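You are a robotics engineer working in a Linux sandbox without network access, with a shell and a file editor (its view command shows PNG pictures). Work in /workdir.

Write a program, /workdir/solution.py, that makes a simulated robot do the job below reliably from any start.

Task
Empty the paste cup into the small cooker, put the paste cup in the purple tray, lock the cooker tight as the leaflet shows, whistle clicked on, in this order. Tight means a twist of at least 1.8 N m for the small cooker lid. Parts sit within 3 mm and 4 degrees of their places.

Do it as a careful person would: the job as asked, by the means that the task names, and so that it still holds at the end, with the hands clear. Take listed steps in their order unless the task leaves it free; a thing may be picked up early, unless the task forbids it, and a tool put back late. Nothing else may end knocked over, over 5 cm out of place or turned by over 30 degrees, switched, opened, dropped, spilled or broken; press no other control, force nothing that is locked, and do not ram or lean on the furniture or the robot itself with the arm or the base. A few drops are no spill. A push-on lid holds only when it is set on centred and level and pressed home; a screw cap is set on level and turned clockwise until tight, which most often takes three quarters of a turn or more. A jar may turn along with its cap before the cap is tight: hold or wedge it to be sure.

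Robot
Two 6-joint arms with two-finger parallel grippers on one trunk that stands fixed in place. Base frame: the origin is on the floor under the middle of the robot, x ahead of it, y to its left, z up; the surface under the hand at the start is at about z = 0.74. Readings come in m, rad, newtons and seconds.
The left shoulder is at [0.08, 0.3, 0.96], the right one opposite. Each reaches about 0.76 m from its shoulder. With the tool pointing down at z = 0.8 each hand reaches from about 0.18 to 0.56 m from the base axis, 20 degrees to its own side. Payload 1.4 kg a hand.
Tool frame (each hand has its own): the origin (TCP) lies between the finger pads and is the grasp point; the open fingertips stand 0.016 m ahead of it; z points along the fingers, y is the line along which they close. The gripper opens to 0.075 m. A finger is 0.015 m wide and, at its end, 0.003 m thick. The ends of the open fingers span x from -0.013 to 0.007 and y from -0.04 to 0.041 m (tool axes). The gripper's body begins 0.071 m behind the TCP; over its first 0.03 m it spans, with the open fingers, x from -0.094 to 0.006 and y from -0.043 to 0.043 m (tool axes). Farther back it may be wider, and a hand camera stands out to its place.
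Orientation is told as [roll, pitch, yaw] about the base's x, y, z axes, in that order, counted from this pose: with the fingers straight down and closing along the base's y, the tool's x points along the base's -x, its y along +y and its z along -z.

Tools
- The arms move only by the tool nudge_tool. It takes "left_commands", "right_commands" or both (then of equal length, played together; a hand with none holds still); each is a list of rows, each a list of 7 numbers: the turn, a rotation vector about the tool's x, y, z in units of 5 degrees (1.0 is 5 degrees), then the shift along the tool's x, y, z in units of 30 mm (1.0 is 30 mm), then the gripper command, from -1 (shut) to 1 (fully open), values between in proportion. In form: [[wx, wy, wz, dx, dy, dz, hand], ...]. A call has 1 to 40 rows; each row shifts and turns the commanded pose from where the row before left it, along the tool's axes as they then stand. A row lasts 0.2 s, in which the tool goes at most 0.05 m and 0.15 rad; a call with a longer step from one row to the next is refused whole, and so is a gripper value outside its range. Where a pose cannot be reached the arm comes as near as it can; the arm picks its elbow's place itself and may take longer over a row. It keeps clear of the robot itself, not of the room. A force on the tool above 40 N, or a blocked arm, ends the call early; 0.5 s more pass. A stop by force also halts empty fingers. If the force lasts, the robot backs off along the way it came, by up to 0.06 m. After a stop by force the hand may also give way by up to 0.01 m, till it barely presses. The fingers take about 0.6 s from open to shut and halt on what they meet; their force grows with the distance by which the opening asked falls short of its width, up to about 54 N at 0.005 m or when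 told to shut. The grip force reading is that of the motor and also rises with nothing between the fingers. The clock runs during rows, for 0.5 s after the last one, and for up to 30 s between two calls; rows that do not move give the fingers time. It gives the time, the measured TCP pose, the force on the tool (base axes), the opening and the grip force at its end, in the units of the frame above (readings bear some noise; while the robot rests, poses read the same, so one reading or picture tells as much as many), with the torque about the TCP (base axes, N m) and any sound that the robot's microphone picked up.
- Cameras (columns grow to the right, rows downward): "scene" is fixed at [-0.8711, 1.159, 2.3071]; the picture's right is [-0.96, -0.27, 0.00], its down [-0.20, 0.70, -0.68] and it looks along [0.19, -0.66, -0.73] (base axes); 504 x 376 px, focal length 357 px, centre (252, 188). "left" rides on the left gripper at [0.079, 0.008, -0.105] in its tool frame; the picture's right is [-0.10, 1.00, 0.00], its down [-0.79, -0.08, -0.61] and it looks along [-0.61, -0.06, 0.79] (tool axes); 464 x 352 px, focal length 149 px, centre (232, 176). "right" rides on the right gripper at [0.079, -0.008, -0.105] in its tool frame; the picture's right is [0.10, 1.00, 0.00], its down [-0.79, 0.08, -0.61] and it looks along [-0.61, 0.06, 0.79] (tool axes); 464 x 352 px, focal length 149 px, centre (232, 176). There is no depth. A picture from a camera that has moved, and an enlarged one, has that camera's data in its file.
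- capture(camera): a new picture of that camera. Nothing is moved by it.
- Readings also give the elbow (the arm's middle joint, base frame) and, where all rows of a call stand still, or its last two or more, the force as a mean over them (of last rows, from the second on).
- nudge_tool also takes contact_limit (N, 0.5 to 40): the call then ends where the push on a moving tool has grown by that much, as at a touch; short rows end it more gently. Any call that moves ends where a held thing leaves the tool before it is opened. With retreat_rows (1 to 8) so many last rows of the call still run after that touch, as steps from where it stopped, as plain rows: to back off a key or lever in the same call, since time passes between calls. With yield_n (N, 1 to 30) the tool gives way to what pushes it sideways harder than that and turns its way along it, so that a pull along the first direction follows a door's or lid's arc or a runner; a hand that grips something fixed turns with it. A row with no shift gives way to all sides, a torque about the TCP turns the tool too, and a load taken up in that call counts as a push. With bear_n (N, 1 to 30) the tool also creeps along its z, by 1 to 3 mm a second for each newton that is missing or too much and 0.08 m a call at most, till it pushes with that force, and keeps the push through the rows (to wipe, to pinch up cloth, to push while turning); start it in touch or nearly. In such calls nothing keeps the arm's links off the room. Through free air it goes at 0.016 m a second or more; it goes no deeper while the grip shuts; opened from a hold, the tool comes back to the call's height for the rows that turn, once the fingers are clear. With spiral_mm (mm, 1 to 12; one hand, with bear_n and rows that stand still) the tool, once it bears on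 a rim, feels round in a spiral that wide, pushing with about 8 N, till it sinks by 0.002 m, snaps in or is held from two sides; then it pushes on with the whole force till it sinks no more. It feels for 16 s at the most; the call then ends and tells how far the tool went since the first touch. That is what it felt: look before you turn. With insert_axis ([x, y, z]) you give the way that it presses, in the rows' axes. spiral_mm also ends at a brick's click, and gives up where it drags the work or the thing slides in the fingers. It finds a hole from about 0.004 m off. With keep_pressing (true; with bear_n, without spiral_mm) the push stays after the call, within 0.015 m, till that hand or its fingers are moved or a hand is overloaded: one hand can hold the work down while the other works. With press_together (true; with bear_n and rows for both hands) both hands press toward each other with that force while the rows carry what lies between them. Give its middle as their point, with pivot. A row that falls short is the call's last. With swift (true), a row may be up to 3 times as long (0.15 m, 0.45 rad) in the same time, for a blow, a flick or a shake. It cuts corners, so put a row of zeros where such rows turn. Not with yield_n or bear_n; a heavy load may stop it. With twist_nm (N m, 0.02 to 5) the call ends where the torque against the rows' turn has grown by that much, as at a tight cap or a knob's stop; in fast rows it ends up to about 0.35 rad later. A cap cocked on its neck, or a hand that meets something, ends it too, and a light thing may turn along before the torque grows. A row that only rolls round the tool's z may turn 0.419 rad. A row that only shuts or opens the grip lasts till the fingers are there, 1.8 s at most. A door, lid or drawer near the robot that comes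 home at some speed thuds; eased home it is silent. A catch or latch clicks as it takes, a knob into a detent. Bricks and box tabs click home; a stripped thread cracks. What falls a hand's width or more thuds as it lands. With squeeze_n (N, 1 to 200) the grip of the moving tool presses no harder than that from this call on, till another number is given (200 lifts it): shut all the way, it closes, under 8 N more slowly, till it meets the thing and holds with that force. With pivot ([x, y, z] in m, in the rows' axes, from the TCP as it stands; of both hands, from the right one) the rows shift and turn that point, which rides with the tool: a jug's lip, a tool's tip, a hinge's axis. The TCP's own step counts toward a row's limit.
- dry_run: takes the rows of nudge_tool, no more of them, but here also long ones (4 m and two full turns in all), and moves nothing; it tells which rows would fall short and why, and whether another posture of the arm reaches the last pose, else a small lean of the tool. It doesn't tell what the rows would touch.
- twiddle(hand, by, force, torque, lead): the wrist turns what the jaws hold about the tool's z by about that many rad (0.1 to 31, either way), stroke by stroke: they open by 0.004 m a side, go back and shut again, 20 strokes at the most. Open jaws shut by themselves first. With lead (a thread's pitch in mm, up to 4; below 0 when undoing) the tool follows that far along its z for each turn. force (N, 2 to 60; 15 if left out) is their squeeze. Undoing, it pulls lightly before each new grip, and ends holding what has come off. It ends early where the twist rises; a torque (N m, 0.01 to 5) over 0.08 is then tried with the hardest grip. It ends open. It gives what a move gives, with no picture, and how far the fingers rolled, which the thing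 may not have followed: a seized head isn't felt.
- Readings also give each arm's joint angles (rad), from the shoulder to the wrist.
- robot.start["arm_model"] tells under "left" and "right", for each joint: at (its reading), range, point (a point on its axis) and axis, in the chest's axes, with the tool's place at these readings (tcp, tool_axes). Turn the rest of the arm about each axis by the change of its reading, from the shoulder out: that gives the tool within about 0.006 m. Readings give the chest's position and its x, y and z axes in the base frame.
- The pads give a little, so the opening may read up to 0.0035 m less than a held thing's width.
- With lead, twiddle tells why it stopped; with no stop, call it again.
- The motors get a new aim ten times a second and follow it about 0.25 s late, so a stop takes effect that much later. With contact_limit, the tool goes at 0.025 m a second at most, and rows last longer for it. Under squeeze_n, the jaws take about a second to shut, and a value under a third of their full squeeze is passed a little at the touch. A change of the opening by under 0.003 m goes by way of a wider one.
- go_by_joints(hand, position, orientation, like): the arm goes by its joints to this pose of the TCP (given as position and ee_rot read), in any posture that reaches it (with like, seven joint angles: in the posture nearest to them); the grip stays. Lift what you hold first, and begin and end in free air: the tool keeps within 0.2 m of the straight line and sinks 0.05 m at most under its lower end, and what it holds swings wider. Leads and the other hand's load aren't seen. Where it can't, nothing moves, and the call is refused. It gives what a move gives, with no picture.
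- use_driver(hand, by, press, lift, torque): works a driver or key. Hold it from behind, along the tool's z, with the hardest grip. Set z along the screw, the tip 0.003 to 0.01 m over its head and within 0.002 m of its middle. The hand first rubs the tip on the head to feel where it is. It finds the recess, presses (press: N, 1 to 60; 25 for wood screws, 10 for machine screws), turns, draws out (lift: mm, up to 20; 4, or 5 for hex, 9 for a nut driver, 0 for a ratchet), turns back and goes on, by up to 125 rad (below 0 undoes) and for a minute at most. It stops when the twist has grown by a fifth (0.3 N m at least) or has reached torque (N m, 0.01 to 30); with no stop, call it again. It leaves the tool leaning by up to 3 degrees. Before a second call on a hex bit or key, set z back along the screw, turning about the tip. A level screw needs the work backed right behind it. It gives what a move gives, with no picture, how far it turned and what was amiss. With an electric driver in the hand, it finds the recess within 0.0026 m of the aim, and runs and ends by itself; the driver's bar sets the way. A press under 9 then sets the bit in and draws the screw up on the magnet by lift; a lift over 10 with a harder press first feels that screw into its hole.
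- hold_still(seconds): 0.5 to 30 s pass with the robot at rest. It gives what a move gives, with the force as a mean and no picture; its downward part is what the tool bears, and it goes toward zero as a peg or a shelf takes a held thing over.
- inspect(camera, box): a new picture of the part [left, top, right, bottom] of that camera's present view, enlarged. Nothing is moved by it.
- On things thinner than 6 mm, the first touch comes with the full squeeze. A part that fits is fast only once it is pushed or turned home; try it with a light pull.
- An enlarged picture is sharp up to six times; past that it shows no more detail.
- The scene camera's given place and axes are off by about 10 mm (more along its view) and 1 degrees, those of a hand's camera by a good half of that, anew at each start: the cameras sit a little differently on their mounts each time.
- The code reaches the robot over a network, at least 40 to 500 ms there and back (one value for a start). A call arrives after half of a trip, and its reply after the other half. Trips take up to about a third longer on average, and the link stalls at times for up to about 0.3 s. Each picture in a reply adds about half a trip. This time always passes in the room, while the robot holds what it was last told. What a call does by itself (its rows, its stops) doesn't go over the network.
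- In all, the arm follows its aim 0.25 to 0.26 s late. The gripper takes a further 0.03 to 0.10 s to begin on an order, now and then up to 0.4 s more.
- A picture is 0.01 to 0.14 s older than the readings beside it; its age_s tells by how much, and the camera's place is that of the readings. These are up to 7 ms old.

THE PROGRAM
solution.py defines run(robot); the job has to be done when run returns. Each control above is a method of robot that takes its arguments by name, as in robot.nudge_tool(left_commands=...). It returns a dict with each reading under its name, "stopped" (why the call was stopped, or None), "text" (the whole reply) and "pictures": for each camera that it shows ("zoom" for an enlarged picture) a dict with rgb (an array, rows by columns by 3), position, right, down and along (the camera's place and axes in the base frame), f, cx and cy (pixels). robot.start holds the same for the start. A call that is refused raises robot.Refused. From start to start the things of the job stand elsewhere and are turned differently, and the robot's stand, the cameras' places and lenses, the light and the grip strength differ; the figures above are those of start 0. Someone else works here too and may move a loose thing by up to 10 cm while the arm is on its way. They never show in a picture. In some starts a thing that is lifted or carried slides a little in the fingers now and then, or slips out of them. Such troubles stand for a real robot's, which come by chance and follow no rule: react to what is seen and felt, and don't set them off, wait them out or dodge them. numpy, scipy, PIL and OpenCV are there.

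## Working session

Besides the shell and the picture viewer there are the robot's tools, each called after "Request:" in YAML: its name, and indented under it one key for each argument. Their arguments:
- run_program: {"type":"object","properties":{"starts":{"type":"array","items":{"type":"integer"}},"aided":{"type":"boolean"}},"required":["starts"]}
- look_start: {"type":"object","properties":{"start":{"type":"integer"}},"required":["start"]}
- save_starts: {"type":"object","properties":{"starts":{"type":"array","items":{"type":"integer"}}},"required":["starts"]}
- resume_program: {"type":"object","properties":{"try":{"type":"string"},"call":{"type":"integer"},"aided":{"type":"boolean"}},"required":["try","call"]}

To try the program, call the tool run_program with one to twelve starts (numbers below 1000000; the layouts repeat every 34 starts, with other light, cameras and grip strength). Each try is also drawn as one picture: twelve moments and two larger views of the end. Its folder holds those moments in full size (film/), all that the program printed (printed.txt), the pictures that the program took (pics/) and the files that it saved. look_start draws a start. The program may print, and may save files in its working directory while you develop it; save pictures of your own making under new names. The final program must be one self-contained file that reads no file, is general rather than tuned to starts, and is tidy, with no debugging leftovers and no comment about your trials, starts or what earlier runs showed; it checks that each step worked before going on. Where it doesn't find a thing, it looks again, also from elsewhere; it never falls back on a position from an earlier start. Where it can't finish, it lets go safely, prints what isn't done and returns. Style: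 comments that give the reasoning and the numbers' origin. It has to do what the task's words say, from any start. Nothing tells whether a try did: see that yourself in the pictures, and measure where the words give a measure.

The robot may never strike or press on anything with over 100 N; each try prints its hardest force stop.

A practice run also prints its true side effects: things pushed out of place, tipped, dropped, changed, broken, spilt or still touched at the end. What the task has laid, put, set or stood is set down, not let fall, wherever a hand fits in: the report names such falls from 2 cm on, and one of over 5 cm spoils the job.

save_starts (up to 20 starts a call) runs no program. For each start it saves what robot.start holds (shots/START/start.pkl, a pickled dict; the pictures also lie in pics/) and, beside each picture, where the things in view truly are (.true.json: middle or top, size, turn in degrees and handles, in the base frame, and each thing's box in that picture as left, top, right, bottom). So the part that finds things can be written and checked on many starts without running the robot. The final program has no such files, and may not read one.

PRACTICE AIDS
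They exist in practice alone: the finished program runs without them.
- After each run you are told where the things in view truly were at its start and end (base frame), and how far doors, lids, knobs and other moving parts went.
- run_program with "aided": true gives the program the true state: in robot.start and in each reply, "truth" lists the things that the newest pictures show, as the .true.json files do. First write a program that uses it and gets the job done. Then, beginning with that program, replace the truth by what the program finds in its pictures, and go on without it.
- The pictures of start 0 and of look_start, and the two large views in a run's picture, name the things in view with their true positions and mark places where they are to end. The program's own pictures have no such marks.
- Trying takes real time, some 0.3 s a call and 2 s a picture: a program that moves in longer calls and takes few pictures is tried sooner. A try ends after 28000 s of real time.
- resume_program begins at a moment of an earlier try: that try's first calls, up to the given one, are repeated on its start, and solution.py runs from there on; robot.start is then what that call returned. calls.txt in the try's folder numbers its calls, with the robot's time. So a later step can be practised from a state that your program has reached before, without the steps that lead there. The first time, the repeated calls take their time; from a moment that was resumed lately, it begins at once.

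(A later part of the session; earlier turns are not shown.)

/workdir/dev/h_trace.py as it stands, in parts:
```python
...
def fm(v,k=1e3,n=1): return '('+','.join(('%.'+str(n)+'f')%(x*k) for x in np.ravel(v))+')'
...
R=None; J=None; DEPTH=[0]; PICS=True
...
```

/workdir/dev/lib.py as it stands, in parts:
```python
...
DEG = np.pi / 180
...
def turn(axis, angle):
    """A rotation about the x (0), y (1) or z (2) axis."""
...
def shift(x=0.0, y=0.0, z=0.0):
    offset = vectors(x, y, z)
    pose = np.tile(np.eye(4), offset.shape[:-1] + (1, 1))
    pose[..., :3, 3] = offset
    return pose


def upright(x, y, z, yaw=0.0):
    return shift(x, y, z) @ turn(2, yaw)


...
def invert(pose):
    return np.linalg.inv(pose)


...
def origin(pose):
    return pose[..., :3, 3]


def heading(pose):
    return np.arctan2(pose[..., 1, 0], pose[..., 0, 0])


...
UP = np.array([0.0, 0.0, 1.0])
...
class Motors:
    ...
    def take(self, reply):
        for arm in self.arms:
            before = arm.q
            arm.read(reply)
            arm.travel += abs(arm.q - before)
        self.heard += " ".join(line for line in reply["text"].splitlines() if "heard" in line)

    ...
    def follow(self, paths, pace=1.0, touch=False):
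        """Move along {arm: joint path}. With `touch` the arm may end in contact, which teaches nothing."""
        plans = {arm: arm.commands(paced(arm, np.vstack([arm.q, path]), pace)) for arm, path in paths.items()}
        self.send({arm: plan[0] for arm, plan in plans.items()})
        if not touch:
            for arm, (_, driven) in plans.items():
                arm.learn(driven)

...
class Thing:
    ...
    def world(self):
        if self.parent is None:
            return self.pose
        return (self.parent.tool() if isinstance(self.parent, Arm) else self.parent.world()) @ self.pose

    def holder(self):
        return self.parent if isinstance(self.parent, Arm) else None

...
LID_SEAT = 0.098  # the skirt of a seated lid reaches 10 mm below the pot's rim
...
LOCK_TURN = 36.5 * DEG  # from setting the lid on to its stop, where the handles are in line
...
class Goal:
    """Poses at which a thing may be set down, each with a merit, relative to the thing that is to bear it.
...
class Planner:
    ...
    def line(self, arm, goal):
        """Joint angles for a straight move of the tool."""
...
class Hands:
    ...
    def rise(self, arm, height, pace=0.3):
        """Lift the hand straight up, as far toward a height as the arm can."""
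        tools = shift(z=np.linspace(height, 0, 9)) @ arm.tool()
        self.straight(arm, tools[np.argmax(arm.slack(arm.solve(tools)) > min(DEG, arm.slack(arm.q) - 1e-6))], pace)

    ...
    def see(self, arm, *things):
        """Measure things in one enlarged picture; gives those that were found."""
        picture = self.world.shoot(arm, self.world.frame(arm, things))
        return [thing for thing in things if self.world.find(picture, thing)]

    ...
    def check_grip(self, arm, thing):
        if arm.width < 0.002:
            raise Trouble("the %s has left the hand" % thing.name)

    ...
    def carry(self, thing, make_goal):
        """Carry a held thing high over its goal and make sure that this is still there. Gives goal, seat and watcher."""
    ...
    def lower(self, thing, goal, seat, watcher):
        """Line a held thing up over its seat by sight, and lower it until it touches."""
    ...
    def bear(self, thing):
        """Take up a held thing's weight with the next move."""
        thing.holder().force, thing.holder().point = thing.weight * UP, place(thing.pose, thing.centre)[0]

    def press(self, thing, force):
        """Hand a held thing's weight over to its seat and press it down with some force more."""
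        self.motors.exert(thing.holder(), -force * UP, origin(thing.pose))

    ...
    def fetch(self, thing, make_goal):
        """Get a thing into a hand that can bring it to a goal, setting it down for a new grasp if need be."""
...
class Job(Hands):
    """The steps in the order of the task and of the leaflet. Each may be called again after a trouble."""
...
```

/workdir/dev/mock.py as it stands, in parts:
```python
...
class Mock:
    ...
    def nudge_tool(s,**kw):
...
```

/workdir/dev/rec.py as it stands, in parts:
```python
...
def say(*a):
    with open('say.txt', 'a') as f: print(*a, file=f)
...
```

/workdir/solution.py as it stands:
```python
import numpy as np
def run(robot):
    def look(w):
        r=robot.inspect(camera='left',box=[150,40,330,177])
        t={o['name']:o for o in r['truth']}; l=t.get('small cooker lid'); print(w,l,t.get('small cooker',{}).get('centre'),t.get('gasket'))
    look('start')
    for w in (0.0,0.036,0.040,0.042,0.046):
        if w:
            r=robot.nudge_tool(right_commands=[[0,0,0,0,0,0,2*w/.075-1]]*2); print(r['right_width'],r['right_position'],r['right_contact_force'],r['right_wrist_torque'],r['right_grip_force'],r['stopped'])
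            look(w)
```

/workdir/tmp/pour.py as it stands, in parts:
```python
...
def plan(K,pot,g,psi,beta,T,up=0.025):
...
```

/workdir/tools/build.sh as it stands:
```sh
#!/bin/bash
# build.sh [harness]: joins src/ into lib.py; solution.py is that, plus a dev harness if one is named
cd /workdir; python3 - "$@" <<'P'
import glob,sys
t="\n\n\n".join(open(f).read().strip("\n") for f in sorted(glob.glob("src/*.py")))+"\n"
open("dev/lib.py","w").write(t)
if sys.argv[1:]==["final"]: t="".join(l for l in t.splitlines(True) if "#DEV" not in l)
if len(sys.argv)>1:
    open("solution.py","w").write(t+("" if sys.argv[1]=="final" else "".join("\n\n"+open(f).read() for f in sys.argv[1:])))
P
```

View /workdir/tmp/m.png

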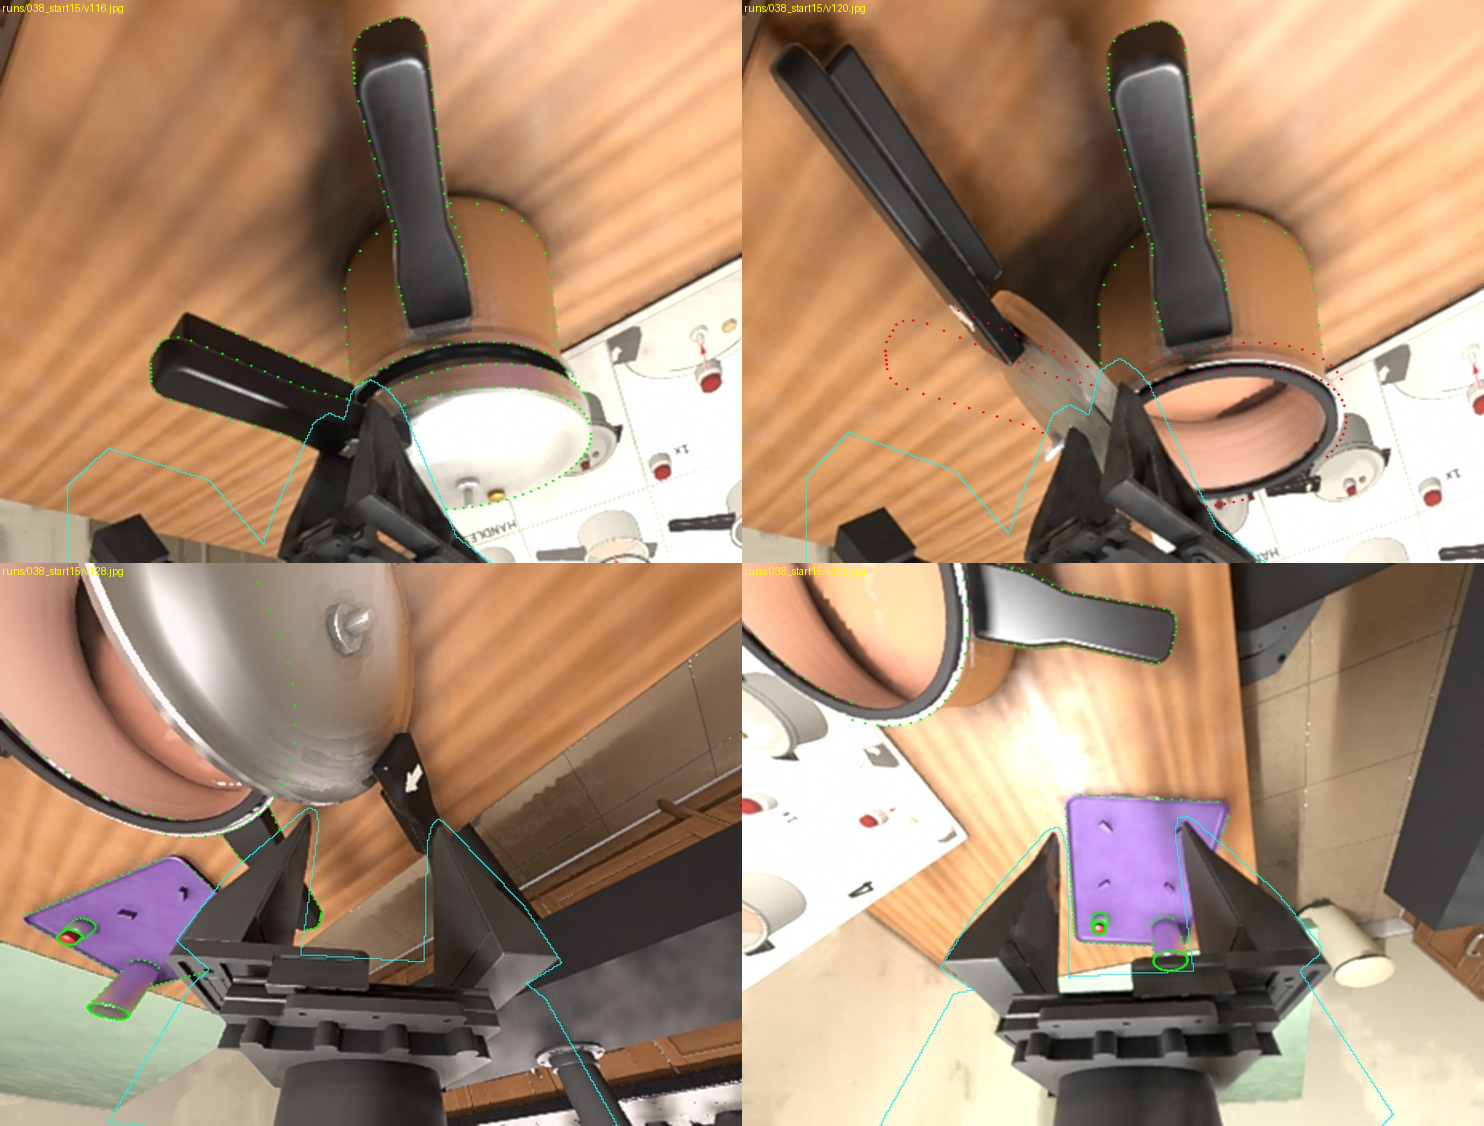

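```bash
cd /workdir; for d in runs/03[2-7]_*; do echo == $d; grep XX $d/say.txt | cut -c1-175; done
```

```text
== runs/032_start10
== runs/033_start10
XX pressed TRUE z0.863 t2 f0.833 pitch 2.0 y37 d(0.3,-0.4) | est pitch 1.1 roll 0.8 (-1.2,0.9,98.1) (0.18,-0.24,-0.05) (-0.8,0.1,3.6)
XX press 0 TRUE z0.863 t2 f0.832 pitch 2.3 y37 d(0.3,-0.4) | est pitch 1.1 roll 1.0 (-1.0,0.5,99.1) (0.00,-0.11,0.01) (0.4,-0.7,2.3)
XX rock TRUE z0.864 t1 f0.838 pitch 0.5 y37 d(1.3,-0.4) | est pitch -0.5 roll 0.7 (-0.8,0.1,98.5) (0.26,-0.23,-0.02) (-3.1,-2.2,-1.1)
XX rock TRUE z0.866 t2 f0.836 pitch 2.0 y37 d(1.3,-0.4) | est pitch -1.4 roll 0.9 (-0.5,0.0,99.1) (0.10,-0.38,-0.05) (-2.4,-1.8,-1.3)
XX press 3 TRUE z0.863 t0 f0.838 pitch 0.1 y37 d(0.3,0.6) | est pitch -0.3 roll -0.1 (-0.4,-0.0,98.1) (-0.27,0.17,0.00) (-0.1,1.8,1.6)
XX risen TRUE z0.880 t1 f0.853 pitch 0.8 y37 d(0.3,-0.4) | est pitch -0.9 roll 0.2 (-0.3,0.3,114.4) (-0.04,0.06,-0.02) (-0.5,-0.4,-4.9)
XX sink TRUE z0.879 t2 f0.849 pitch 2.0 y37 d(0.3,1.6) | est pitch 1.3 roll 0.0 (-1.3,-2.1,115.7) (-0.01,0.11,0.00) (-0.7,-0.6,-2.4)
XX sink TRUE z0.876 t1 f0.847 pitch 1.6 y37 d(0.3,0.6) | est pitch 0.9 roll 0.3 (-0.7,-1.7,112.1) (-0.01,0.08,-0.01) (-2.1,-1.4,-3.6)
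XX sink TRUE z0.875 t1 f0.846 pitch 1.6 y37 d(0.3,0.6) | est pitch 1.0 roll 0.4 (-0.7,-1.7,111.7) (-0.01,0.10,0.02) (-0.9,-1.4,-2.9)
XX sink TRUE z0.874 t1 f0.846 pitch 1.2 y37 d(0.3,0.6) | est pitch 0.9 roll 0.5 (-0.6,-1.5,111.0) (-0.04,0.10,-0.01) (-1.1,-1.8,-3.2)
XX sink TRUE z0.874 t1 f0.846 pitch 1.2 y37 d(0.3,0.6) | est pitch 0.9 roll 0.6 (-0.6,-1.5,111.0) (0.01,0.13,-0.03) (-1.2,-0.2,-3.1)
XX sink TRUE z0.874 t1 f0.845 pitch 1.6 y37 d(0.3,0.6) | est pitch 0.9 roll 0.6 (-0.6,-1.5,110.8) (-0.03,0.10,0.00) (-0.7,-0.6,-2.8)
XX press -2 TRUE z0.869 t1 f0.842 pitch 0.8 y37 d(-0.7,0.6) | est pitch 0.4 roll 0.8 (0.3,-1.0,105.6) (-0.06,0.06,-0.03) (-1.2,-1.4,-3.1)
XX press 0 TRUE z0.865 t1 f0.838 pitch 0.8 y37 d(-0.7,-0.4) | est pitch 0.0 roll 1.0 (0.9,-0.7,101.5) (-0.03,0.01,-0.02) (0.2,-1.0,-1.6)
XX press 3 TRUE z0.864 t1 f0.837 pitch 0.8 y37 d(0.3,-0.4) | est pitch 0.1 roll 1.1 (0.3,-0.3,100.5) (0.23,-0.27,0.00) (1.2,-0.5,1.9)
XX open TRUE z0.863 t0 f0.838 pitch 0.1 y37 d(1.3,-0.4) | est pitch -0.0 roll 0.1 (-0.7,0.2,98.9) (0.02,0.06,0.04) (-0.0,-0.3,0.1)
== runs/034_start10
== runs/035_start10
XX pressed TRUE z0.863 t2 f0.833 pitch 2.0 y37 d(0.3,-0.4) | est pitch 1.1 roll 0.8 (-1.2,0.9,98.1) (0.18,-0.24,-0.05) (-0.8,0.1,3.6)
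XX risen TRUE z0.881 t2 f0.851 pitch 2.0 y37 d(-0.7,-1.4) | est pitch 0.7 roll 1.2 (0.2,0.3,115.7) (0.04,0.05,-0.01) (-0.8,0.6,-4.0)
XX sunk TRUE z0.870 t3 f0.836 pitch 3.5 y37 d(1.3,-1.4) | est pitch -3.2 roll 0.6 (1.1,0.6,101.5) (0.01,0.03,-0.04) (-0.6,-1.0,-2.9)
XX press 0 TRUE z0.869 t2 f0.836 pitch 3.1 y37 d(1.3,-0.4) | est pitch -2.6 roll 0.7 (0.5,0.5,101.1) (0.06,-0.37,0.02) (-2.3,0.6,-0.4)
XX open TRUE z0.863 t0 f0.838 pitch 0.1 y37 d(1.3,-0.4) | est pitch -0.3 roll -0.1 (-0.6,0.1,98.0) (0.03,-0.01,-0.02) (-0.4,-0.2,-0.6)
XX shut TRUE z0.863 t0 f0.838 pitch 0.1 y37 d(1.3,-0.4) | est pitch -0.3 roll -0.0 (-0.4,-0.1,98.3) (0.14,-0.05,0.00) (0.1,-1.0,0.0)
XX tip 6 TRUE z0.863 t0 f0.838 pitch 0.1 y37 d(1.3,-0.4) | est pitch -0.2 roll 0.0 (-0.4,-0.1,98.5) (0.07,-0.08,0.01) (0.4,-0.9,4.9)
XX risen TRUE z0.881 t1 f0.854 pitch 0.8 y37 d(-0.7,-0.4) | est pitch -1.0 roll 0.2 (1.0,0.2,115.4) (-0.02,0.10,-0.02) (-0.1,0.3,-5.0)
XX sunk TRUE z0.869 t3 f0.837 pitch 2.7 y37 d(0.3,-0.4) | est pitch -3.0 roll 0.6 (1.5,-0.1,102.4) (0.00,0.00,0.05) (-1.9,-1.3,-2.3)
XX press 1 TRUE z0.863 t1 f0.834 pitch 1.6 y37 d(1.3,-0.4) | est pitch 0.7 roll 0.9 (-0.5,-0.0,99.8) (0.00,-0.06,0.01) (-0.7,-0.9,0.6)
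XX open TRUE z0.863 t0 f0.838 pitch 0.1 y37 d(1.3,-0.4) | est pitch -0.1 roll -0.0 (-0.8,0.3,98.4) (-0.04,0.00,-0.03) (-0.8,-0.5,-0.3)
XX shut TRUE z0.863 t0 f0.838 pitch 0.1 y38 d(1.1,-0.3) | est pitch -0.3 roll 0.1 (-0.3,-0.1,98.8) (0.22,-0.07,0.04) (-0.6,-1.9,-0.2)
XX tip 6 TRUE z0.863 t0 f0.838 pitch 0.1 y38 d(1.1,-0.3) | est pitch -0.1 roll 0.1 (-0.3,-0.1,99.0) (0.18,-0.02,0.02) (-0.4,-1.1,4.4)
XX risen TRUE z0.883 t0 f0.857 pitch 0.5 y38 d(2.1,-0.3) | est pitch -0.7 roll 0.1 (-0.7,-0.6,118.7) (-0.03,0.11,-0.03) (-0.7,0.2,-4.7)
XX sunk TRUE z0.870 t3 f0.837 pitch 3.1 y37 d(3.3,-0.4) | est pitch -3.0 roll 0.4 (-1.2,0.4,102.5) (0.00,-0.03,-0.04) (-0.7,-0.4,-1.1)
XX press 0 TRUE z0.865 t1 f0.837 pitch 1.2 y37 d(1.3,-0.4) | est pitch -0.9 roll 1.0 (-0.4,0.7,99.8) (0.15,-0.09,0.02) (-0.4,0.3,-0.1)
XX open TRUE z0.863 t0 f0.838 pitch 0.1 y37 d(0.3,-0.4) | est pitch -0.1 roll 0.0 (-0.7,0.2,98.7) (0.05,-0.04,0.03) (-0.8,-0.5,-0.1)
XX shut TRUE z0.863 t0 f0.838 pitch 0.1 y37 d(0.3,-1.4) | est pitch -0.2 roll 0.0 (-0.3,0.1,98.9) (0.30,-0.07,-0.01) (-1.2,-1.9,-0.1)
XX tip 6 TRUE z0.863 t0 f0.838 pitch 0.1 y37 d(0.3,-1.4) | est pitch -0.1 roll 0.1 (-0.5,0.1,98.9) (0.14,0.04,0.03) (-1.2,-0.8,3.4)
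== runs/036_start11
== runs/037_start12
```

```bash
cd /workdir; for d in runs/03[01]_* runs/02[6-9]_*; do o=$(grep -A9 "sink.*lid rel" $d/say.txt 2>/dev/null | grep -v "pot s\|straight" | cut -c1-150 | head -7); [ -n "$o" ] && { echo == $d; echo "$o"; }; done | head -150
```

```text
== runs/030_start0
 81 195.8   sink 22.0 lid rel(0.3,-0.8,98.7) l0.9 y37.1 F(-1.4,-0.6,-2.4) lead(0.0,1.8,0.1,0.3,-0.0,0.0) 
 82 197.4  lean -1.0 lid rel(-1.3,-0.1,95.9) l1.1 y37.1 F(-1.8,-0.5,1.4) 
 83 197.4  + l lid s0.8 at(0.5590,-0.1844,0.8375)y-173.0 l0.1 err(3.0,0.0,-0.5)y-0.0 0.99/0.65 1.00/0.56 !5
 83 197.4  SEATED True lid (-0.2,0.5) up 0.2 tilt 0.1 yaw 37.1
 84 201.5  release lid pot
 85 202.9   jaws r 70 -> 69.9
 87 205.5  + l lid s0.9 at(0.5590,-0.1859,0.8379)y177.4 l0.0 err(3.6,0.3,-0.1)y0.4 0.95/0.67 1.00/0.72 !0
== runs/030_start1
133 348.0   sink 25.4 lid rel(0.8,0.6,100.1) l0.4 y36.3 F(0.8,0.4,-1.8) lead(0.0,2.7,-0.1,0.6,-0.0,-0.1) 
134 349.8  lean -1.0 lid rel(0.3,0.7,98.2) l0.4 y36.4 F(-1.1,-1.0,4.1) 
135 349.8  + l lid s0.8 at(0.4335,-0.0677,0.8379)y36.6 l0.1 err(0.4,-0.0,-0.1)y-0.4 0.98/0.83 0.92/0.39 !2
135 349.8  SEATED True lid (0.6,-0.5) up 0.2 tilt 0.1 yaw 36.4
136 354.3  release lid pot
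137 355.9   jaws r 70 -> 69.7
139 358.6  + l lid s0.9 at(0.4330,-0.0669,0.8379)y27.8 l0.1 err(1.1,-0.6,-0.1)y-0.2 0.97/0.85 0.95/0.39 !0
== runs/030_start14
153 351.2   sink 24.6 lid rel(-0.5,-0.2,97.3) l0.2 y36.0 F(-1.5,-1.8,-2.7) lead(0.0,2.1,-0.3,0.4,-0.0,-0.6) 
154 352.8  lean -1.0 lid rel(-0.7,-0.4,96.1) l0.3 y36.0 F(-1.4,-0.5,3.0) 
155 352.8  + l lid s0.7 at(0.4408,0.0482,0.8377)y17.3 l0.0 err(0.6,1.4,-0.3)y0.3 0.96/0.84 1.00/0.18 !1
155 352.8  SEATED True lid (-0.0,-0.2) up 0.5 tilt 0.2 yaw 36.1
156 356.4  release lid pot
157 357.8   jaws r 70 -> 70.0
159 360.2  + l lid s0.9 at(0.4407,0.0492,0.8379)y8.4 l0.1 err(0.5,3.0,-0.1)y-0.6 0.89/0.87 0.82/0.22 !0
== runs/030_start22
134 337.2   sink 20.1 lid rel(-0.7,-0.4,99.0) l1.4 y36.1 F(0.4,-0.1,-3.0) lead(0.0,2.2,-0.1,0.4,-0.0,0.0) 
135 338.8  lean -1.0 lid rel(-2.3,-1.8,93.4) l1.8 y36.2 F(1.5,0.0,2.6) 
136 338.8  + l lid s0.8 at(0.5542,-0.1898,0.8357)y-174.4 l0.2 err(-0.9,-4.4,-2.3)y-0.4 0.95/0.55 1.00/0.90 !7
136 338.8  SEATED True lid (0.1,2.6) up -1.7 tilt 0.2 yaw 36.3
137 342.5  release lid pot
138 343.8   jaws r 70 -> 69.7
140 346.2  + l lid s0.9 at(0.5544,-0.1897,0.8376)y176.5 l0.0 err(-1.0,-3.5,-0.4)y-0.5 0.97/0.60 0.98/0.92 !3
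== runs/030_start3
132 310.6   sink 24.7 lid rel(0.0,-0.7,96.4) l1.2 y36.9 F(-2.1,-1.4,-3.2) lead(0.0,1.3,0.1,0.7,-0.0,-0.0) 
133 312.3  lean -1.0 lid rel(-1.2,-0.5,95.0) l1.5 y36.8 F(-2.4,-0.5,2.0) 
134 312.3  + l lid s0.8 at(0.4995,-0.1792,0.8369)y-171.7 l0.3 err(1.8,1.0,-1.1)y-0.7 0.90/0.51 0.98/0.73 !4
134 312.3  SEATED True lid (-0.3,1.1) up -1.0 tilt 0.2 yaw 36.6
135 316.3  release lid pot
136 317.8   jaws r 70 -> 69.7
138 320.2  + l lid s0.9 at(0.4996,-0.1789,0.8380)y179.6 l0.1 err(2.1,3.2,-0.0)y0.6 0.87/0.59 1.00/0.82 !0
== runs/030_start5
 89 192.2   sink 25.4 lid rel(-1.1,-0.0,95.2) l1.1 y36.8 F(-3.1,-1.9,-0.6) lead(0.0,1.6,-0.3,0.6,0.0,0.1) 
 90 193.8  lean -1.0 lid rel(-1.5,-0.2,94.0) l1.3 y36.8 F(-2.5,-2.0,0.3) 
 91 193.8  + l lid s0.8 at(0.5205,-0.1324,0.8366)y-144.3 l0.2 err(1.9,-0.1,-1.4)y-0.3 0.96/0.50 1.00/0.94 !6
 91 193.8  SEATED True lid (-0.6,0.3) up -0.7 tilt 0.1 yaw 36.7
 92 197.8  release lid pot
 93 199.2   jaws r 70 -> 70.3
 95 201.6  + l lid s0.9 at(0.5207,-0.1350,0.8378)y-154.3 l0.1 err(2.6,-0.4,-0.2)y-0.3 0.96/0.54 1.00/0.96 !1
== runs/030_start6
127 296.2   sink 25.3 lid rel(-1.7,-2.4,98.5) l0.8 y36.5 F(-0.7,0.4,-4.2) lead(0.0,2.0,-0.3,0.3,-0.0,0.1) 
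128 297.8  lean -1.0 lid rel(-2.8,-2.0,94.3) l1.3 y36.6 F(-0.4,-0.5,0.7) 
129 297.8  + l lid s0.8 at(0.4556,-0.0866,0.8366)y-173.4 l0.4 err(0.5,-0.1,-1.4)y0.6 0.96/0.66 1.00/0.56 !4
129 297.8  SEATED True lid (0.3,2.9) up -2.0 tilt 0.3 yaw 36.6
130 301.7  release lid pot
131 303.1   jaws r 70 -> 69.4
133 305.5  + l lid s0.9 at(0.4556,-0.0871,0.8375)y177.6 l0.1 err(0.2,0.2,-0.5)y0.6 0.87/0.68 1.00/0.75 !3
== runs/030_start9
121 274.8   sink 19.5 lid rel(-1.5,-0.8,99.8) l2.2 y36.4 F(-1.3,-0.7,-3.2) lead(0.0,1.9,0.0,0.1,-0.0,-0.1) 
122 276.4  lean -1.0 lid rel(-1.5,-0.8,97.2) l2.3 y36.3 F(-0.8,-0.1,0.5) 
123 276.4  + l lid s0.8 at(0.5575,-0.1842,0.8389)y-174.0 l1.7 err(0.3,1.2,1.9)y0.0 0.97/0.69 1.00/0.60 !5
123 276.4  SEATED True lid (-0.0,1.0) up 1.6 tilt 1.4 yaw 36.4
124 280.3  release lid pot
125 281.7   jaws r 70 -> 69.6
127 284.1  + l lid s0.9 at(0.5583,-0.1842,0.8379)y176.2 l0.1 err(1.0,1.2,-0.1)y0.2 0.96/0.71 1.00/0.83 !0
== runs/031_start10
106 246.4   sink 21.4 lid rel(0.1,-0.5,97.7) l1.3 y36.9 F(-2.0,-2.2,-2.2) lead(0.0,1.5,0.0,0.4,0.1,0.0) 
107 248.0  lean -3.0 lid rel(-1.0,-1.6,94.0) l1.7 y36.6 F(-0.8,0.1,3.6) 
108 248.0  + l lid s0.7 at(0.5123,-0.0328,0.8381)y-173.1 l1.2 err(6.2,1.6,5.1)y-0.1 0.97/0.46 1.00/0.93 !1
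108 248.0  SEATED True lid (-1.5,-0.0) up 0.1 tilt 1.3 yaw 36.8
109 251.8  release lid pot
110 253.2   jaws r 70 -> 69.8
112 255.6  + l lid s0.8 at(0.5111,-0.0320,0.8380)y176.6 l0.4 err(4.7,2.3,5.0)y-0.4 0.86/0.57 0.98/0.92 !3
== runs/031_start12
 81 213.5   sink 26.6 lid rel(0.4,-1.1,99.0) l0.7 y36.6 F(-1.1,0.0,-2.1) lead(0.0,1.9,-0.3,0.5,-0.0,0.1) 
 82 215.3  lean -3.0 lid rel(-1.3,-2.2,94.1) l1.4 y36.6 F(-0.1,-0.7,5.3) 
 83 215.3  + l lid s0.7 at(0.5570,-0.0327,0.8363)y-173.2 l0.4 err(-0.1,2.7,-1.7)y-0.2 0.94/0.45 0.96/0.95 !5
 83 215.3  SEATED True lid (-0.8,1.9) up -1.7 tilt 0.4 yaw 36.5
 84 219.4  release lid pot
 85 220.9   jaws r 70 -> 69.7
 87 223.5  + l lid s0.9 at(0.5564,-0.0323,0.8378)y177.6 l0.2 err(-0.1,3.8,-0.2)y-0.4 0.90/0.59 0.95/0.94 !1
== runs/031_start2
 84 230.8   sink 19.8 lid rel(-1.1,-0.5,96.7) l0.7 y36.8 F(-1.3,-0.9,-0.8) lead(0.0,1.7,-0.0,0.7,0.1,0.2) 
 85 232.7  lean -3.0 lid rel(-2.4,-0.8,95.0) l1.0 y36.8 F(-1.2,-0.7,3.3) 
 86 232.7  + l lid s0.7 at(0.5580,-0.1841,0.8374)y-173.0 l0.1 err(2.0,1.3,-0.6)y-0.0 0.88/0.35 0.94/0.94 !7
 86 232.7  SEATED True lid (-0.3,0.3) up -0.3 tilt 0.1 yaw 36.7
 87 237.6  release lid pot
 88 239.3   jaws r 70 -> 69.9
 90 242.0  + l lid s0.8 at(0.5583,-0.1846,0.8380)y178.0 l0.2 err(2.9,1.6,0.0)y-0.0 0.90/0.46 0.95/0.97 !0
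== runs/031_start5
132 335.5   sink 23.4 lid rel(-0.4,0.6,96.4) l0.4 y36.8 F(-1.3,-1.7,-2.8) lead(0.0,1.6,-0.2,0.9,-0.4,-0.3) 
133 337.1  lean -3.0 lid rel(-1.4,0.3,94.6) l0.6 y36.8 F(0.1,-0.4,5.2) 
134 337.1  + l lid s0.8 at(0.5201,-0.1304,0.8375)y-144.0 l0.2 err(1.6,1.8,-0.5)y-0.0 0.95/0.46 1.00/0.94 !2
134 337.1  SEATED True lid (-0.4,-0.0) up -0.0 tilt 0.0 yaw 36.9
135 341.1  release lid pot
136 342.5   jaws r 70 -> 70.2
138 344.9  + l lid s0.9 at(0.5209,-0.1364,0.8379)y-154.9 l0.1 err(2.3,2.1,-0.1)y0.1 0.93/0.51 1.00/0.96 !0
== runs/031_start7
 88 224.6   sink 20.9 lid rel(-0.1,-0.0,99.9) l1.3 y36.3 F(-1.8,-0.9,-1.7) lead(0.0,1.7,0.1,0.5,-0.0,0.2) 
 89 226.3  lean -3.0 lid rel(-0.9,-1.0,95.2) l1.4 y36.4 F(-0.4,0.5,5.8) 
 90 226.3  + l lid s0.7 at(0.5513,-0.0347,0.8381)y-171.3 l0.6 err(-0.4,3.6,3.1)y-0.3 0.85/0.35 0.94/0.95 !7
 90 226.3  SEATED True lid (-0.4,0.9) up 0.4 tilt 0.8 yaw 36.0
 91 230.5  release lid pot
 92 232.1   jaws r 70 -> 69.6
 94 234.6  + l lid s0.8 at(0.5518,-0.0382,0.8379)y-179.9 l0.2 err(0.3,2.8,-0.1)y0.1 0.77/0.46 1.00/0.96 !1
== runs/031_start8
109 271.3   sink 24.0 lid rel(-0.8,0.7,99.2) l0.9 y36.6 F(-1.7,-1.3,-1.6) lead(0.0,1.9,-0.0,0.5,-0.1,0.1) 
110 273.0  lean -3.0 lid rel(-2.1,-0.9,94.1) l1.7 y36.6 F(0.0,-0.8,4.1) 
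111 273.0  + l lid s0.6 at(0.4593,-0.0710,0.8374)y-133.5 l0.2 err(0.9,2.0,-0.6)y0.5 0.83/0.82 !6
111 273.0  SEATED True lid (0.5,-0.4) up 0.2 tilt 0.3 yaw 36.6
112 277.3  release lid pot
113 278.8   jaws r 70 -> 69.4
115 281.3  + l lid s0.9 at(0.4603,-0.0746,0.8381)y-144.3 l0.1 err(1.1,2.5,0.1)y0.7 0.83/0.83 0.98/0.91 !0
== runs/026_start0
 84 198.1   sink 27.7 lid rel(-0.1,-0.6,99.6) l1.0 y35.9 F(-1.1,-0.8,-2.2) lead(0.0,1.9,-0.1,0.3,0.0,-0.1) 
 85 199.8  lean -1.0 lid rel(-1.4,-0.7,94.1) l1.2 y36.1 F(0.4,0.0,3.1) 
 86 199.8  + l lid s0.7 at(0.5569,-0.1844,0.8373)y-173.4 l0.1 err(-0.3,1.0,-0.7)y0.6 0.82/0.50 0.97/0.83 !18
 86 199.8  SEATED True lid (-1.1,0.7) up -0.5 tilt 0.2 yaw 36.2
 87 203.5  release lid pot
 88 205.2   jaws r 70 -> 69.4 lid rel(-2.4,-1.6,95.1) l1.0 y41.7
 90 207.7  + l lid s0.9 at(0.5567,-0.1846,0.8376)y-172.6 l0.1 err(-0.3,1.7,-0.4)y0.4 0.84/0.63 0.98/0.88 !1
== runs/026_start2
 97 246.2   sink 28.0 lid rel(-0.8,1.4,99.4) l0.1 y36.3 F(-2.0,-0.6,-0.3) lead(-0.1,1.9,0.0,0.3,-0.1,-0.0) 
 98 248.2  lean -1.0 lid rel(-2.6,2.0,96.1) l0.6 y36.2 F(0.7,0.9,2.5) 
 99 248.2  + l lid s0.7 at(0.5546,-0.1832,0.8374)y-172.8 l0.3 err(-2.6,2.2,-0.6)y1.2 0.80/0.52 0.95/0.84 !7
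 99 248.2  SEATED True lid (1.8,-0.1) up -0.4 tilt 0.3 yaw 36.3
100 252.4  release lid pot
101 254.2   jaws r 70 -> 70.2 lid rel(-5.5,-0.8,94.9) l1.7 y29.0
103 256.9  + l lid s0.9 at(0.5544,-0.1824,0.8377)y179.2 l0.2 err(-2.1,3.8,-0.3)y1.2 0.77/0.64 0.96/0.89 !0
== runs/026_start4
 88 196.5   sink 24.6 lid rel(1.1,-0.3,100.3) l1.6 y36.0 F(-1.6,0.0,-1.6) lead(0.0,2.0,-0.1,0.7,0.0,0.1) 
 89 198.1  lean -1.0 lid rel(-0.2,-1.2,94.3) l2.4 y36.0 F(-0.5,-0.1,2.2) 
 90 198.1  + l lid s0.7 at(0.5078,-0.1345,0.8363)y-174.2 l0.4 err(0.6,-0.0,-1.7)y-0.2 0.83/0.62 0.94/0.67 !9
 90 198.1  SEATED True lid (-1.4,1.3) up -1.4 tilt 0.4 yaw 35.8
 91 201.7  release lid pot
 92 203.1   jaws r 70 -> 69.7 lid rel(-1.8,-4.2,95.5) l1.2 y26.1
 94 205.5  + l lid s0.9 at(0.5079,-0.1346,0.8370)y176.5 l0.2 err(1.5,1.7,-1.0)y0.5 0.81/0.68 0.96/0.76 !1
== runs/026_start5
 89 196.0   sink 23.8 lid rel(2.2,0.1,108.1) l1.8 y37.1 F(-3.7,-3.4,2.4) lead(0.4,3.3,-0.2,0.6,-0.7,-0.0) 
 90 197.6  lean -1.0 lid rel(0.8,0.6,103.4) l2.6 y37.1 F(-1.9,-1.2,5.9) 
 91 197.6  + l lid s0.7 at(0.5159,-0.1392,0.8505)y-144.3 l2.2 err(-8.3,-2.0,8.5)y0.7 0.54/0.57 0.97/0.90 !5
 91 197.6  SEATED False lid (-3.6,2.4) up 12.2 tilt 2.5 yaw 37.5
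 91 197.6  TROUBLE the lid has not dropped into its seat
 91 197.6 recover 
 93 205.3  travel l (0.299,0.483,1.080) t19 miss(0.4,0.4,-0.4,0.2,0.1,0.2)
== runs/029_start0
119 259.5   sink 20.2 lid rel(-0.2,-0.4,99.0) l0.6 y37.3 F(-1.4,-0.9,-2.8) lead(0.0,1.9,-0.0,0.3,0.1,-0.0) 
120 261.2  lean -1.0 lid rel(-1.1,-0.7,95.5) l1.0 y37.2 F(0.3,-1.4,3.3) 
121 261.2  + l lid s0.8 at(0.5587,-0.1854,0.8374)y-173.2 l0.1 err(2.7,-1.0,-0.6)y-0.2 0.90/0.67 1.00/0.55 !3
121 261.2  SEATED True lid (-0.4,1.0) up 0.1 tilt 0.3 yaw 37.0
122 265.1  release lid pot
```

```bash
cd /workdir; cat > dev/x.py <<'P'
RESUME=('038_start10',65,65)
def tl():
    t=R.truth['small cooker lid']; p=R.truth['small cooker']; u=lambda o,k:np.array(o['centre'][:2])-k*np.array([np.cos(np.radians(o['yaw'])),np.sin(np.radians(o['yaw']))])
    W=J.world; P=invert(W.pot.world())@W.lid.world(); P=turn(2,-heading(P))@P
    return 'TRUE z%.3f t%d f%.3f pitch %.1f y%d d%s | est pitch %.1f roll %.1f %s'%(t['centre'][2],t['tilt'],t['foot_top_z'][0],(t['centre'][2]-.0248-t['foot_top_z'][0])/.1515/DEG,(t['yaw']-p['yaw'])%360,fm(u(t,.0625)-u(p,.054)),-P[2,0]/DEG,P[2,1]/DEG,fm(origin(P)))
def set_lid(self):
        gasket, lid, pot = self.world.gasket, self.world.lid, self.world.pot
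        goal = Goal(pot, upright(0, 0, LID_SEAT, LOCK_TURN)[None], entry=0.008)
        self.fetch(lid, lambda: goal)
        gasket.hidden = pot.hidden = False
        arm, (_, seat, watcher) = lid.holder(), self.carry(lid, lambda: goal)
        gasket.hidden = True
        def look(w):
            self.see(watcher, lid, pot); say('XX %-9s'%w,tl(),fm(arm.wrench[:3],1,2),fm(arm.wrench[3:],1,1),'w%.1f g%.1f t%.1f'%(arm.width*1e3,R.last[arm.name+'_grip_force'],R.last['time_s']))
            self.check_grip(arm,lid)
        def squeeze(n):
            r=R.nudge_tool(**{arm.name+'_commands':[[0,0,0,0,0,0,-1]]*4},squeeze_n=n); self.motors.take(r)
            if r['stopped']: say('XX stopped',r['text'][:300])
        def level(force):
            now=invert(pot.world())@lid.world()
            flat=pot.world()@upright(*origin(now)[:2],LID_SEAT,heading(now))
            arm.force,arm.point=-force*UP,origin(lid.pose)
            self.motors.follow({arm:self.plan.line(arm,flat@invert(lid.pose))},0.15,True)
        def low(bias,roll):
            self.lower(lid, goal, upright(0,0,LID_SEAT,LOCK_TURN)@shift(-.08)@turn(1,-bias*DEG)@shift(.08)@turn(0,roll*DEG), watcher); look('sunk')
        def up(): self.bear(lid); self.rise(arm,.02)
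        for bias,roll,f in ((2.5,0,2),(1.0,0,3),(1.5,1.5,3),(1.5,-1.5,5)):
            low(bias,roll)
            level(f); look('level %d'%f)
            level(f); look('level %d'%f)
            up()
        for bias,roll in ((2.5,0),(1.5,1.5),(1.5,-1.5)):
            low(bias,roll)
            for q in (10,4,2,1) if not roll else (2,):
                squeeze(q); look('sq %d'%q)
            self.press(lid,0); look('press 0')
            squeeze(1); look('sq 1')
            squeeze(200); look('sq 200')
            up()
        raise SystemExit
Job.set_lid=set_lid
P
cp -r src old/src_h; tools/build.sh dev/rec.py dev/h_trace.py dev/x.py; grep -n "^ *6[4-7]\b" runs/038_start10/calls.txt | cut -c1-120
```

```text
64:64 147.6 s inspect
65:65 148.4 s inspect
66:66 156.4 s nudge_tool
67:67 156.5 s capture
```

Request:
resume_program:
  try: "038_start10"
  call: 65
  aided: true

```text
start 10: the program ran to its end; ended at 367 s after 148 calls; force stops 0; side effects: kanji lid is still touched; picture: runs/040_start10/film.png
truly, at the start (base frame, m): paste cup middle [0.395, -0.183, 0.776], turned -85.0 degrees; small cooker middle [0.459, -0.007, 0.794], turned 150.0 degrees; kanji tray top [0.452, 0.349, 0.744], turned -171.0 degrees; gasket middle [0.461, 0.295, 0.757], turned -171.0 degrees; small cooker lid middle [0.527, -0.431, 0.765], turned 18.0 degrees; red-topped whistle middle [0.498, 0.442, 0.759], turned 9.0 degrees; purple tray middle [0.452, 0.349, 0.747], turned -171.0 degrees; leaflet middle [0.737, -0.035, 0.873], turned -90.0 degrees
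truly, at the end (base frame, m): paste cup middle [0.377, 0.441, 0.78], turned -7.0 degrees; small cooker middle [0.452, -0.01, 0.794], turned 148.0 degrees; kanji tray top [0.452, 0.349, 0.744], turned -171.0 degrees; gasket middle [0.498, -0.039, 0.848], turned 129.0 degrees; small cooker lid middle [0.437, -0.044, 0.884], turned -174.0 degrees; red-topped whistle middle [0.498, 0.443, 0.759], turned 9.0 degrees; leaflet middle [0.737, -0.035, 0.873], turned -90.0 degrees; purple tray middle [0.452, 0.349, 0.747], turned -171.0 degrees
```

```bash
cd /workdir; grep XX runs/040_start10/say.txt | cut -c1-190; tail -3 runs/040_start10/say.txt | cut -c1-200
```

```text
XX sunk      TRUE z0.872 t3 f0.839 pitch 3.1 y38 d(1.1,-0.3) | est pitch -3.0 roll 0.4 (0.5,1.4,102.1) (0.02,0.11,0.01) (0.3,-0.1,-2.7) w38.6 g54.3 t247.6
XX level 2   TRUE z0.863 t0 f0.838 pitch 0.1 y37 d(0.3,-1.4) | est pitch -0.4 roll -0.3 (-0.3,1.0,96.3) (-0.15,0.16,0.07) (3.8,1.1,0.6) w38.6 g54.6 t250.6
XX level 2   TRUE z0.863 t0 f0.838 pitch 0.1 y37 d(0.3,-1.4) | est pitch -0.4 roll -0.3 (-0.6,0.8,96.3) (0.04,0.13,0.05) (3.7,1.4,0.1) w38.6 g54.1 t252.8
XX sunk      TRUE z0.866 t1 f0.836 pitch 2.0 y38 d(0.7,-0.6) | est pitch -1.3 roll 0.7 (-0.3,1.0,97.6) (0.02,0.06,0.05) (-1.9,-1.2,-2.7) w38.6 g54.6 t264.0
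XX level 3   TRUE z0.863 t2 f0.834 pitch 1.6 y38 d(-0.3,-0.6) | est pitch 1.3 roll -0.0 (-1.0,1.6,97.9) (0.05,-0.03,0.01) (2.7,2.0,1.1) w38.6 g54.4 t266.6
XX level 3   TRUE z0.863 t0 f0.838 pitch 0.1 y38 d(0.7,-0.6) | est pitch -0.3 roll -0.3 (-0.9,0.8,96.1) (0.17,-0.23,0.02) (-1.0,-1.6,3.0) w38.6 g54.3 t268.9
XX sunk      TRUE z0.868 t3 f0.835 pitch 3.1 y38 d(0.7,1.4) | est pitch -2.2 roll 2.3 (0.2,0.9,99.0) (0.02,0.09,-0.03) (-0.1,-0.9,-2.2) w38.6 g54.3 t276.7
XX level 3   TRUE z0.864 t3 f0.831 pitch 3.1 y37 d(-1.1,-1.7) | est pitch 2.6 roll -0.4 (0.0,1.6,100.0) (-0.04,-0.07,0.01) (2.2,1.5,1.5) w38.6 g53.8 t279.6
XX level 3   TRUE z0.864 t3 f0.831 pitch 3.1 y37 d(-1.1,-1.7) | est pitch 2.4 roll 0.1 (-0.1,1.5,99.6) (0.08,-0.18,0.01) (-1.1,-0.8,1.9) w38.6 g54.7 t282.4
XX sunk      TRUE z0.868 t2 f0.837 pitch 2.3 y37 d(-0.1,-0.7) | est pitch -2.4 roll -0.8 (0.5,1.0,99.1) (-0.03,0.06,-0.01) (-1.3,-1.3,-3.1) w38.6 g54.4 t294.1
XX level 5   TRUE z0.863 t0 f0.838 pitch 0.1 y38 d(0.4,0.1) | est pitch -0.2 roll -0.3 (-0.7,1.8,95.9) (0.14,0.08,0.06) (4.0,0.6,4.6) w38.6 g54.2 t296.6
XX level 5   TRUE z0.863 t0 f0.838 pitch 0.1 y38 d(0.4,0.1) | est pitch -0.1 roll -0.3 (-1.6,1.6,95.5) (0.13,-0.06,0.12) (2.1,0.0,-1.0) w38.6 g54.5 t298.8
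XX sunk      TRUE z0.871 t3 f0.837 pitch 3.5 y37 d(0.5,0.1) | est pitch -3.1 roll 0.7 (0.1,1.1,101.0) (-0.03,0.10,0.02) (-1.0,-0.9,-3.0) w38.6 g54.5 t307.6
XX sq 10     TRUE z0.870 t3 f0.836 pitch 3.5 y37 d(0.5,0.1) | est pitch -2.9 roll 0.9 (0.0,1.4,99.3) (0.01,0.05,0.01) (-1.5,-1.4,-3.2) w38.4 g14.1 t309.7
XX sq 4      TRUE z0.870 t3 f0.836 pitch 3.5 y37 d(0.5,0.1) | est pitch -2.9 roll 0.9 (-0.1,1.4,99.3) (-0.01,0.09,-0.03) (-1.2,-1.3,-2.8) w38.5 g5.9 t311.8
XX sq 2      TRUE z0.870 t3 f0.836 pitch 3.5 y37 d(0.5,0.1) | est pitch -2.9 roll 0.9 (-0.2,1.4,99.4) (0.00,0.06,0.01) (-1.1,-0.9,-2.6) w38.5 g5.8 t314.0
XX sq 1      TRUE z0.870 t3 f0.836 pitch 3.5 y37 d(0.5,0.1) | est pitch -2.9 roll 0.9 (-0.3,1.4,99.4) (-0.03,0.07,0.02) (-0.8,-0.4,-2.3) w38.5 g5.6 t316.6
XX press 0   TRUE z0.865 t1 f0.837 pitch 1.2 y38 d(0.4,0.1) | est pitch -0.5 roll 1.1 (-1.1,1.5,97.6) (0.03,-0.03,0.03) (-0.2,-1.7,-2.8) w38.8 g5.3 t319.5
XX sq 1      TRUE z0.865 t1 f0.837 pitch 1.2 y38 d(-0.6,0.1) | est pitch -0.1 roll 1.1 (-1.2,1.7,97.4) (0.06,-0.02,-0.05) (-0.1,-0.9,-2.2) w38.5 g5.9 t322.3
XX sq 200    TRUE z0.865 t1 f0.837 pitch 1.2 y38 d(-0.6,0.1) | est pitch 0.0 roll 1.1 (-1.3,1.8,97.1) (0.11,-0.05,0.00) (-0.1,-0.3,-2.0) w38.1 g54.8 t324.4
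XX sunk      TRUE z0.868 t3 f0.835 pitch 3.1 y37 d(-0.5,1.1) | est pitch -1.7 roll 2.8 (-0.4,1.0,99.6) (0.09,0.06,0.04) (-1.1,-1.6,-1.7) w38.1 g54.7 t333.7
XX sq 2      TRUE z0.867 t3 f0.836 pitch 2.3 y37 d(-0.5,1.1) | est pitch -0.9 roll 2.8 (-0.8,0.9,99.6) (0.05,0.04,0.00) (-1.8,-1.5,-2.5) w38.6 g6.1 t335.9
XX press 0   TRUE z0.864 t4 f0.828 pitch 4.2 y38 d(-0.6,2.1) | est pitch 2.5 roll 2.8 (-1.6,0.6,100.2) (0.09,-0.02,-0.02) (-1.3,-1.3,-0.7) w38.8 g6.3 t338.2
XX sq 1      TRUE z0.864 t4 f0.828 pitch 4.2 y38 d(0.4,2.1) | est pitch 2.5 roll 2.7 (-1.7,0.5,100.1) (0.11,0.00,-0.03) (-0.8,-1.0,-1.1) w38.8 g5.5 t340.9
XX sq 200    TRUE z0.864 t4 f0.828 pitch 4.2 y38 d(0.4,2.1) | est pitch 2.5 roll 2.6 (-1.7,0.5,99.9) (0.16,-0.05,-0.03) (-0.8,-0.9,-0.6) w38.3 g54.2 t343.0
XX sunk      TRUE z0.869 t3 f0.837 pitch 2.7 y37 d(-0.5,0.1) | est pitch -2.6 roll -0.8 (-0.0,0.8,99.5) (-0.04,0.09,-0.03) (-0.8,-1.8,-2.9) w38.3 g54.4 t354.8
XX sq 2      TRUE z0.869 t3 f0.836 pitch 3.1 y37 d(0.5,0.1) | est pitch -2.6 roll -0.7 (-0.1,0.8,99.3) (-0.01,0.03,-0.01) (-1.6,-0.9,-2.6) w38.7 g5.9 t357.4
XX press 0   TRUE z0.863 t0 f0.838 pitch 0.1 y38 d(1.4,0.1) | est pitch -0.2 roll -0.2 (-1.5,1.0,96.0) (0.00,0.06,0.02) (0.8,-0.6,0.8) w38.3 g5.4 t359.7
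XX sq 1      TRUE z0.863 t0 f0.838 pitch 0.1 y38 d(1.4,0.1) | est pitch -0.1 roll -0.1 (-1.7,1.3,95.7) (-0.03,0.00,0.04) (0.7,0.2,1.5) w38.3 g5.4 t362.3
XX sq 200    TRUE z0.863 t0 f0.838 pitch 0.1 y38 d(1.4,0.1) | est pitch -0.2 roll -0.1 (-1.8,1.3,95.6) (-0.06,-0.02,0.04) (0.4,0.3,1.5) w38.1 g54.2 t364.5
213 366.8 straight r to(0.392,-0.046,0.903) miss(0.9,1.0,1.4) rot(-0.2,-0.3,0.1)
ABORTED
real 785 s, 213 calls, 57 pictures {'nudge_tool': 611, 'capture': 10, 'inspect': 117} cpu 50
```

```bash
cd /workdir; for d in runs/02[6-9]_* runs/03[018]_*; do grep -B6 "LOST" $d/say.txt 2>/dev/null | grep -v "^--\| + \|MISS\|TEXT\|TROUBLE\|settled" | awk -v d=$(basename $d) '/LOST/{print d, prev2, "|", prev, "|", $0} {prev2=prev; prev=$3" "$4" "$5}' | cut -c1-170; done
```

```text
031_start10 straight l to(0.424,0.025,0.924) | carry lid  | 164 382.4 LOST lid (0.522,-0.036,0.910)
031_start4  |  |  29  88.6 LOST cup (0.506,-0.084,0.871)
031_start5 straight r to(0.458,-0.521,0.771) | jaws r 0 |  81 197.3 LOST lid (0.539,-0.614,0.820)
031_start5 straight r to(0.463,-0.524,0.772) | jaws r 0 | 102 256.9 LOST lid (0.544,-0.616,0.820)
038_start15 set_down cup  | carry cup  |  19  47.1 LOST cup (0.428,-0.161,0.745)
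038_start15 adjust(0.00,0.00,0.00,-0.75,-0.32,0.00)   | jaws l 0 |  70 205.1 LOST gasket (0.471,0.306,0.813)
038_start15 jaws r 46 | jaws r 0 | 121 340.1 LOST lid (0.557,-0.033,0.838)
038_start16 straight r to(0.459,0.173,0.771) | jaws r 0 |  54 155.6 LOST gasket (0.502,0.107,0.800)
038_start16 straight r to(0.526,0.111,0.820) | carry whistle  | 217 525.3 LOST whistle (0.562,-0.056,0.901)
```

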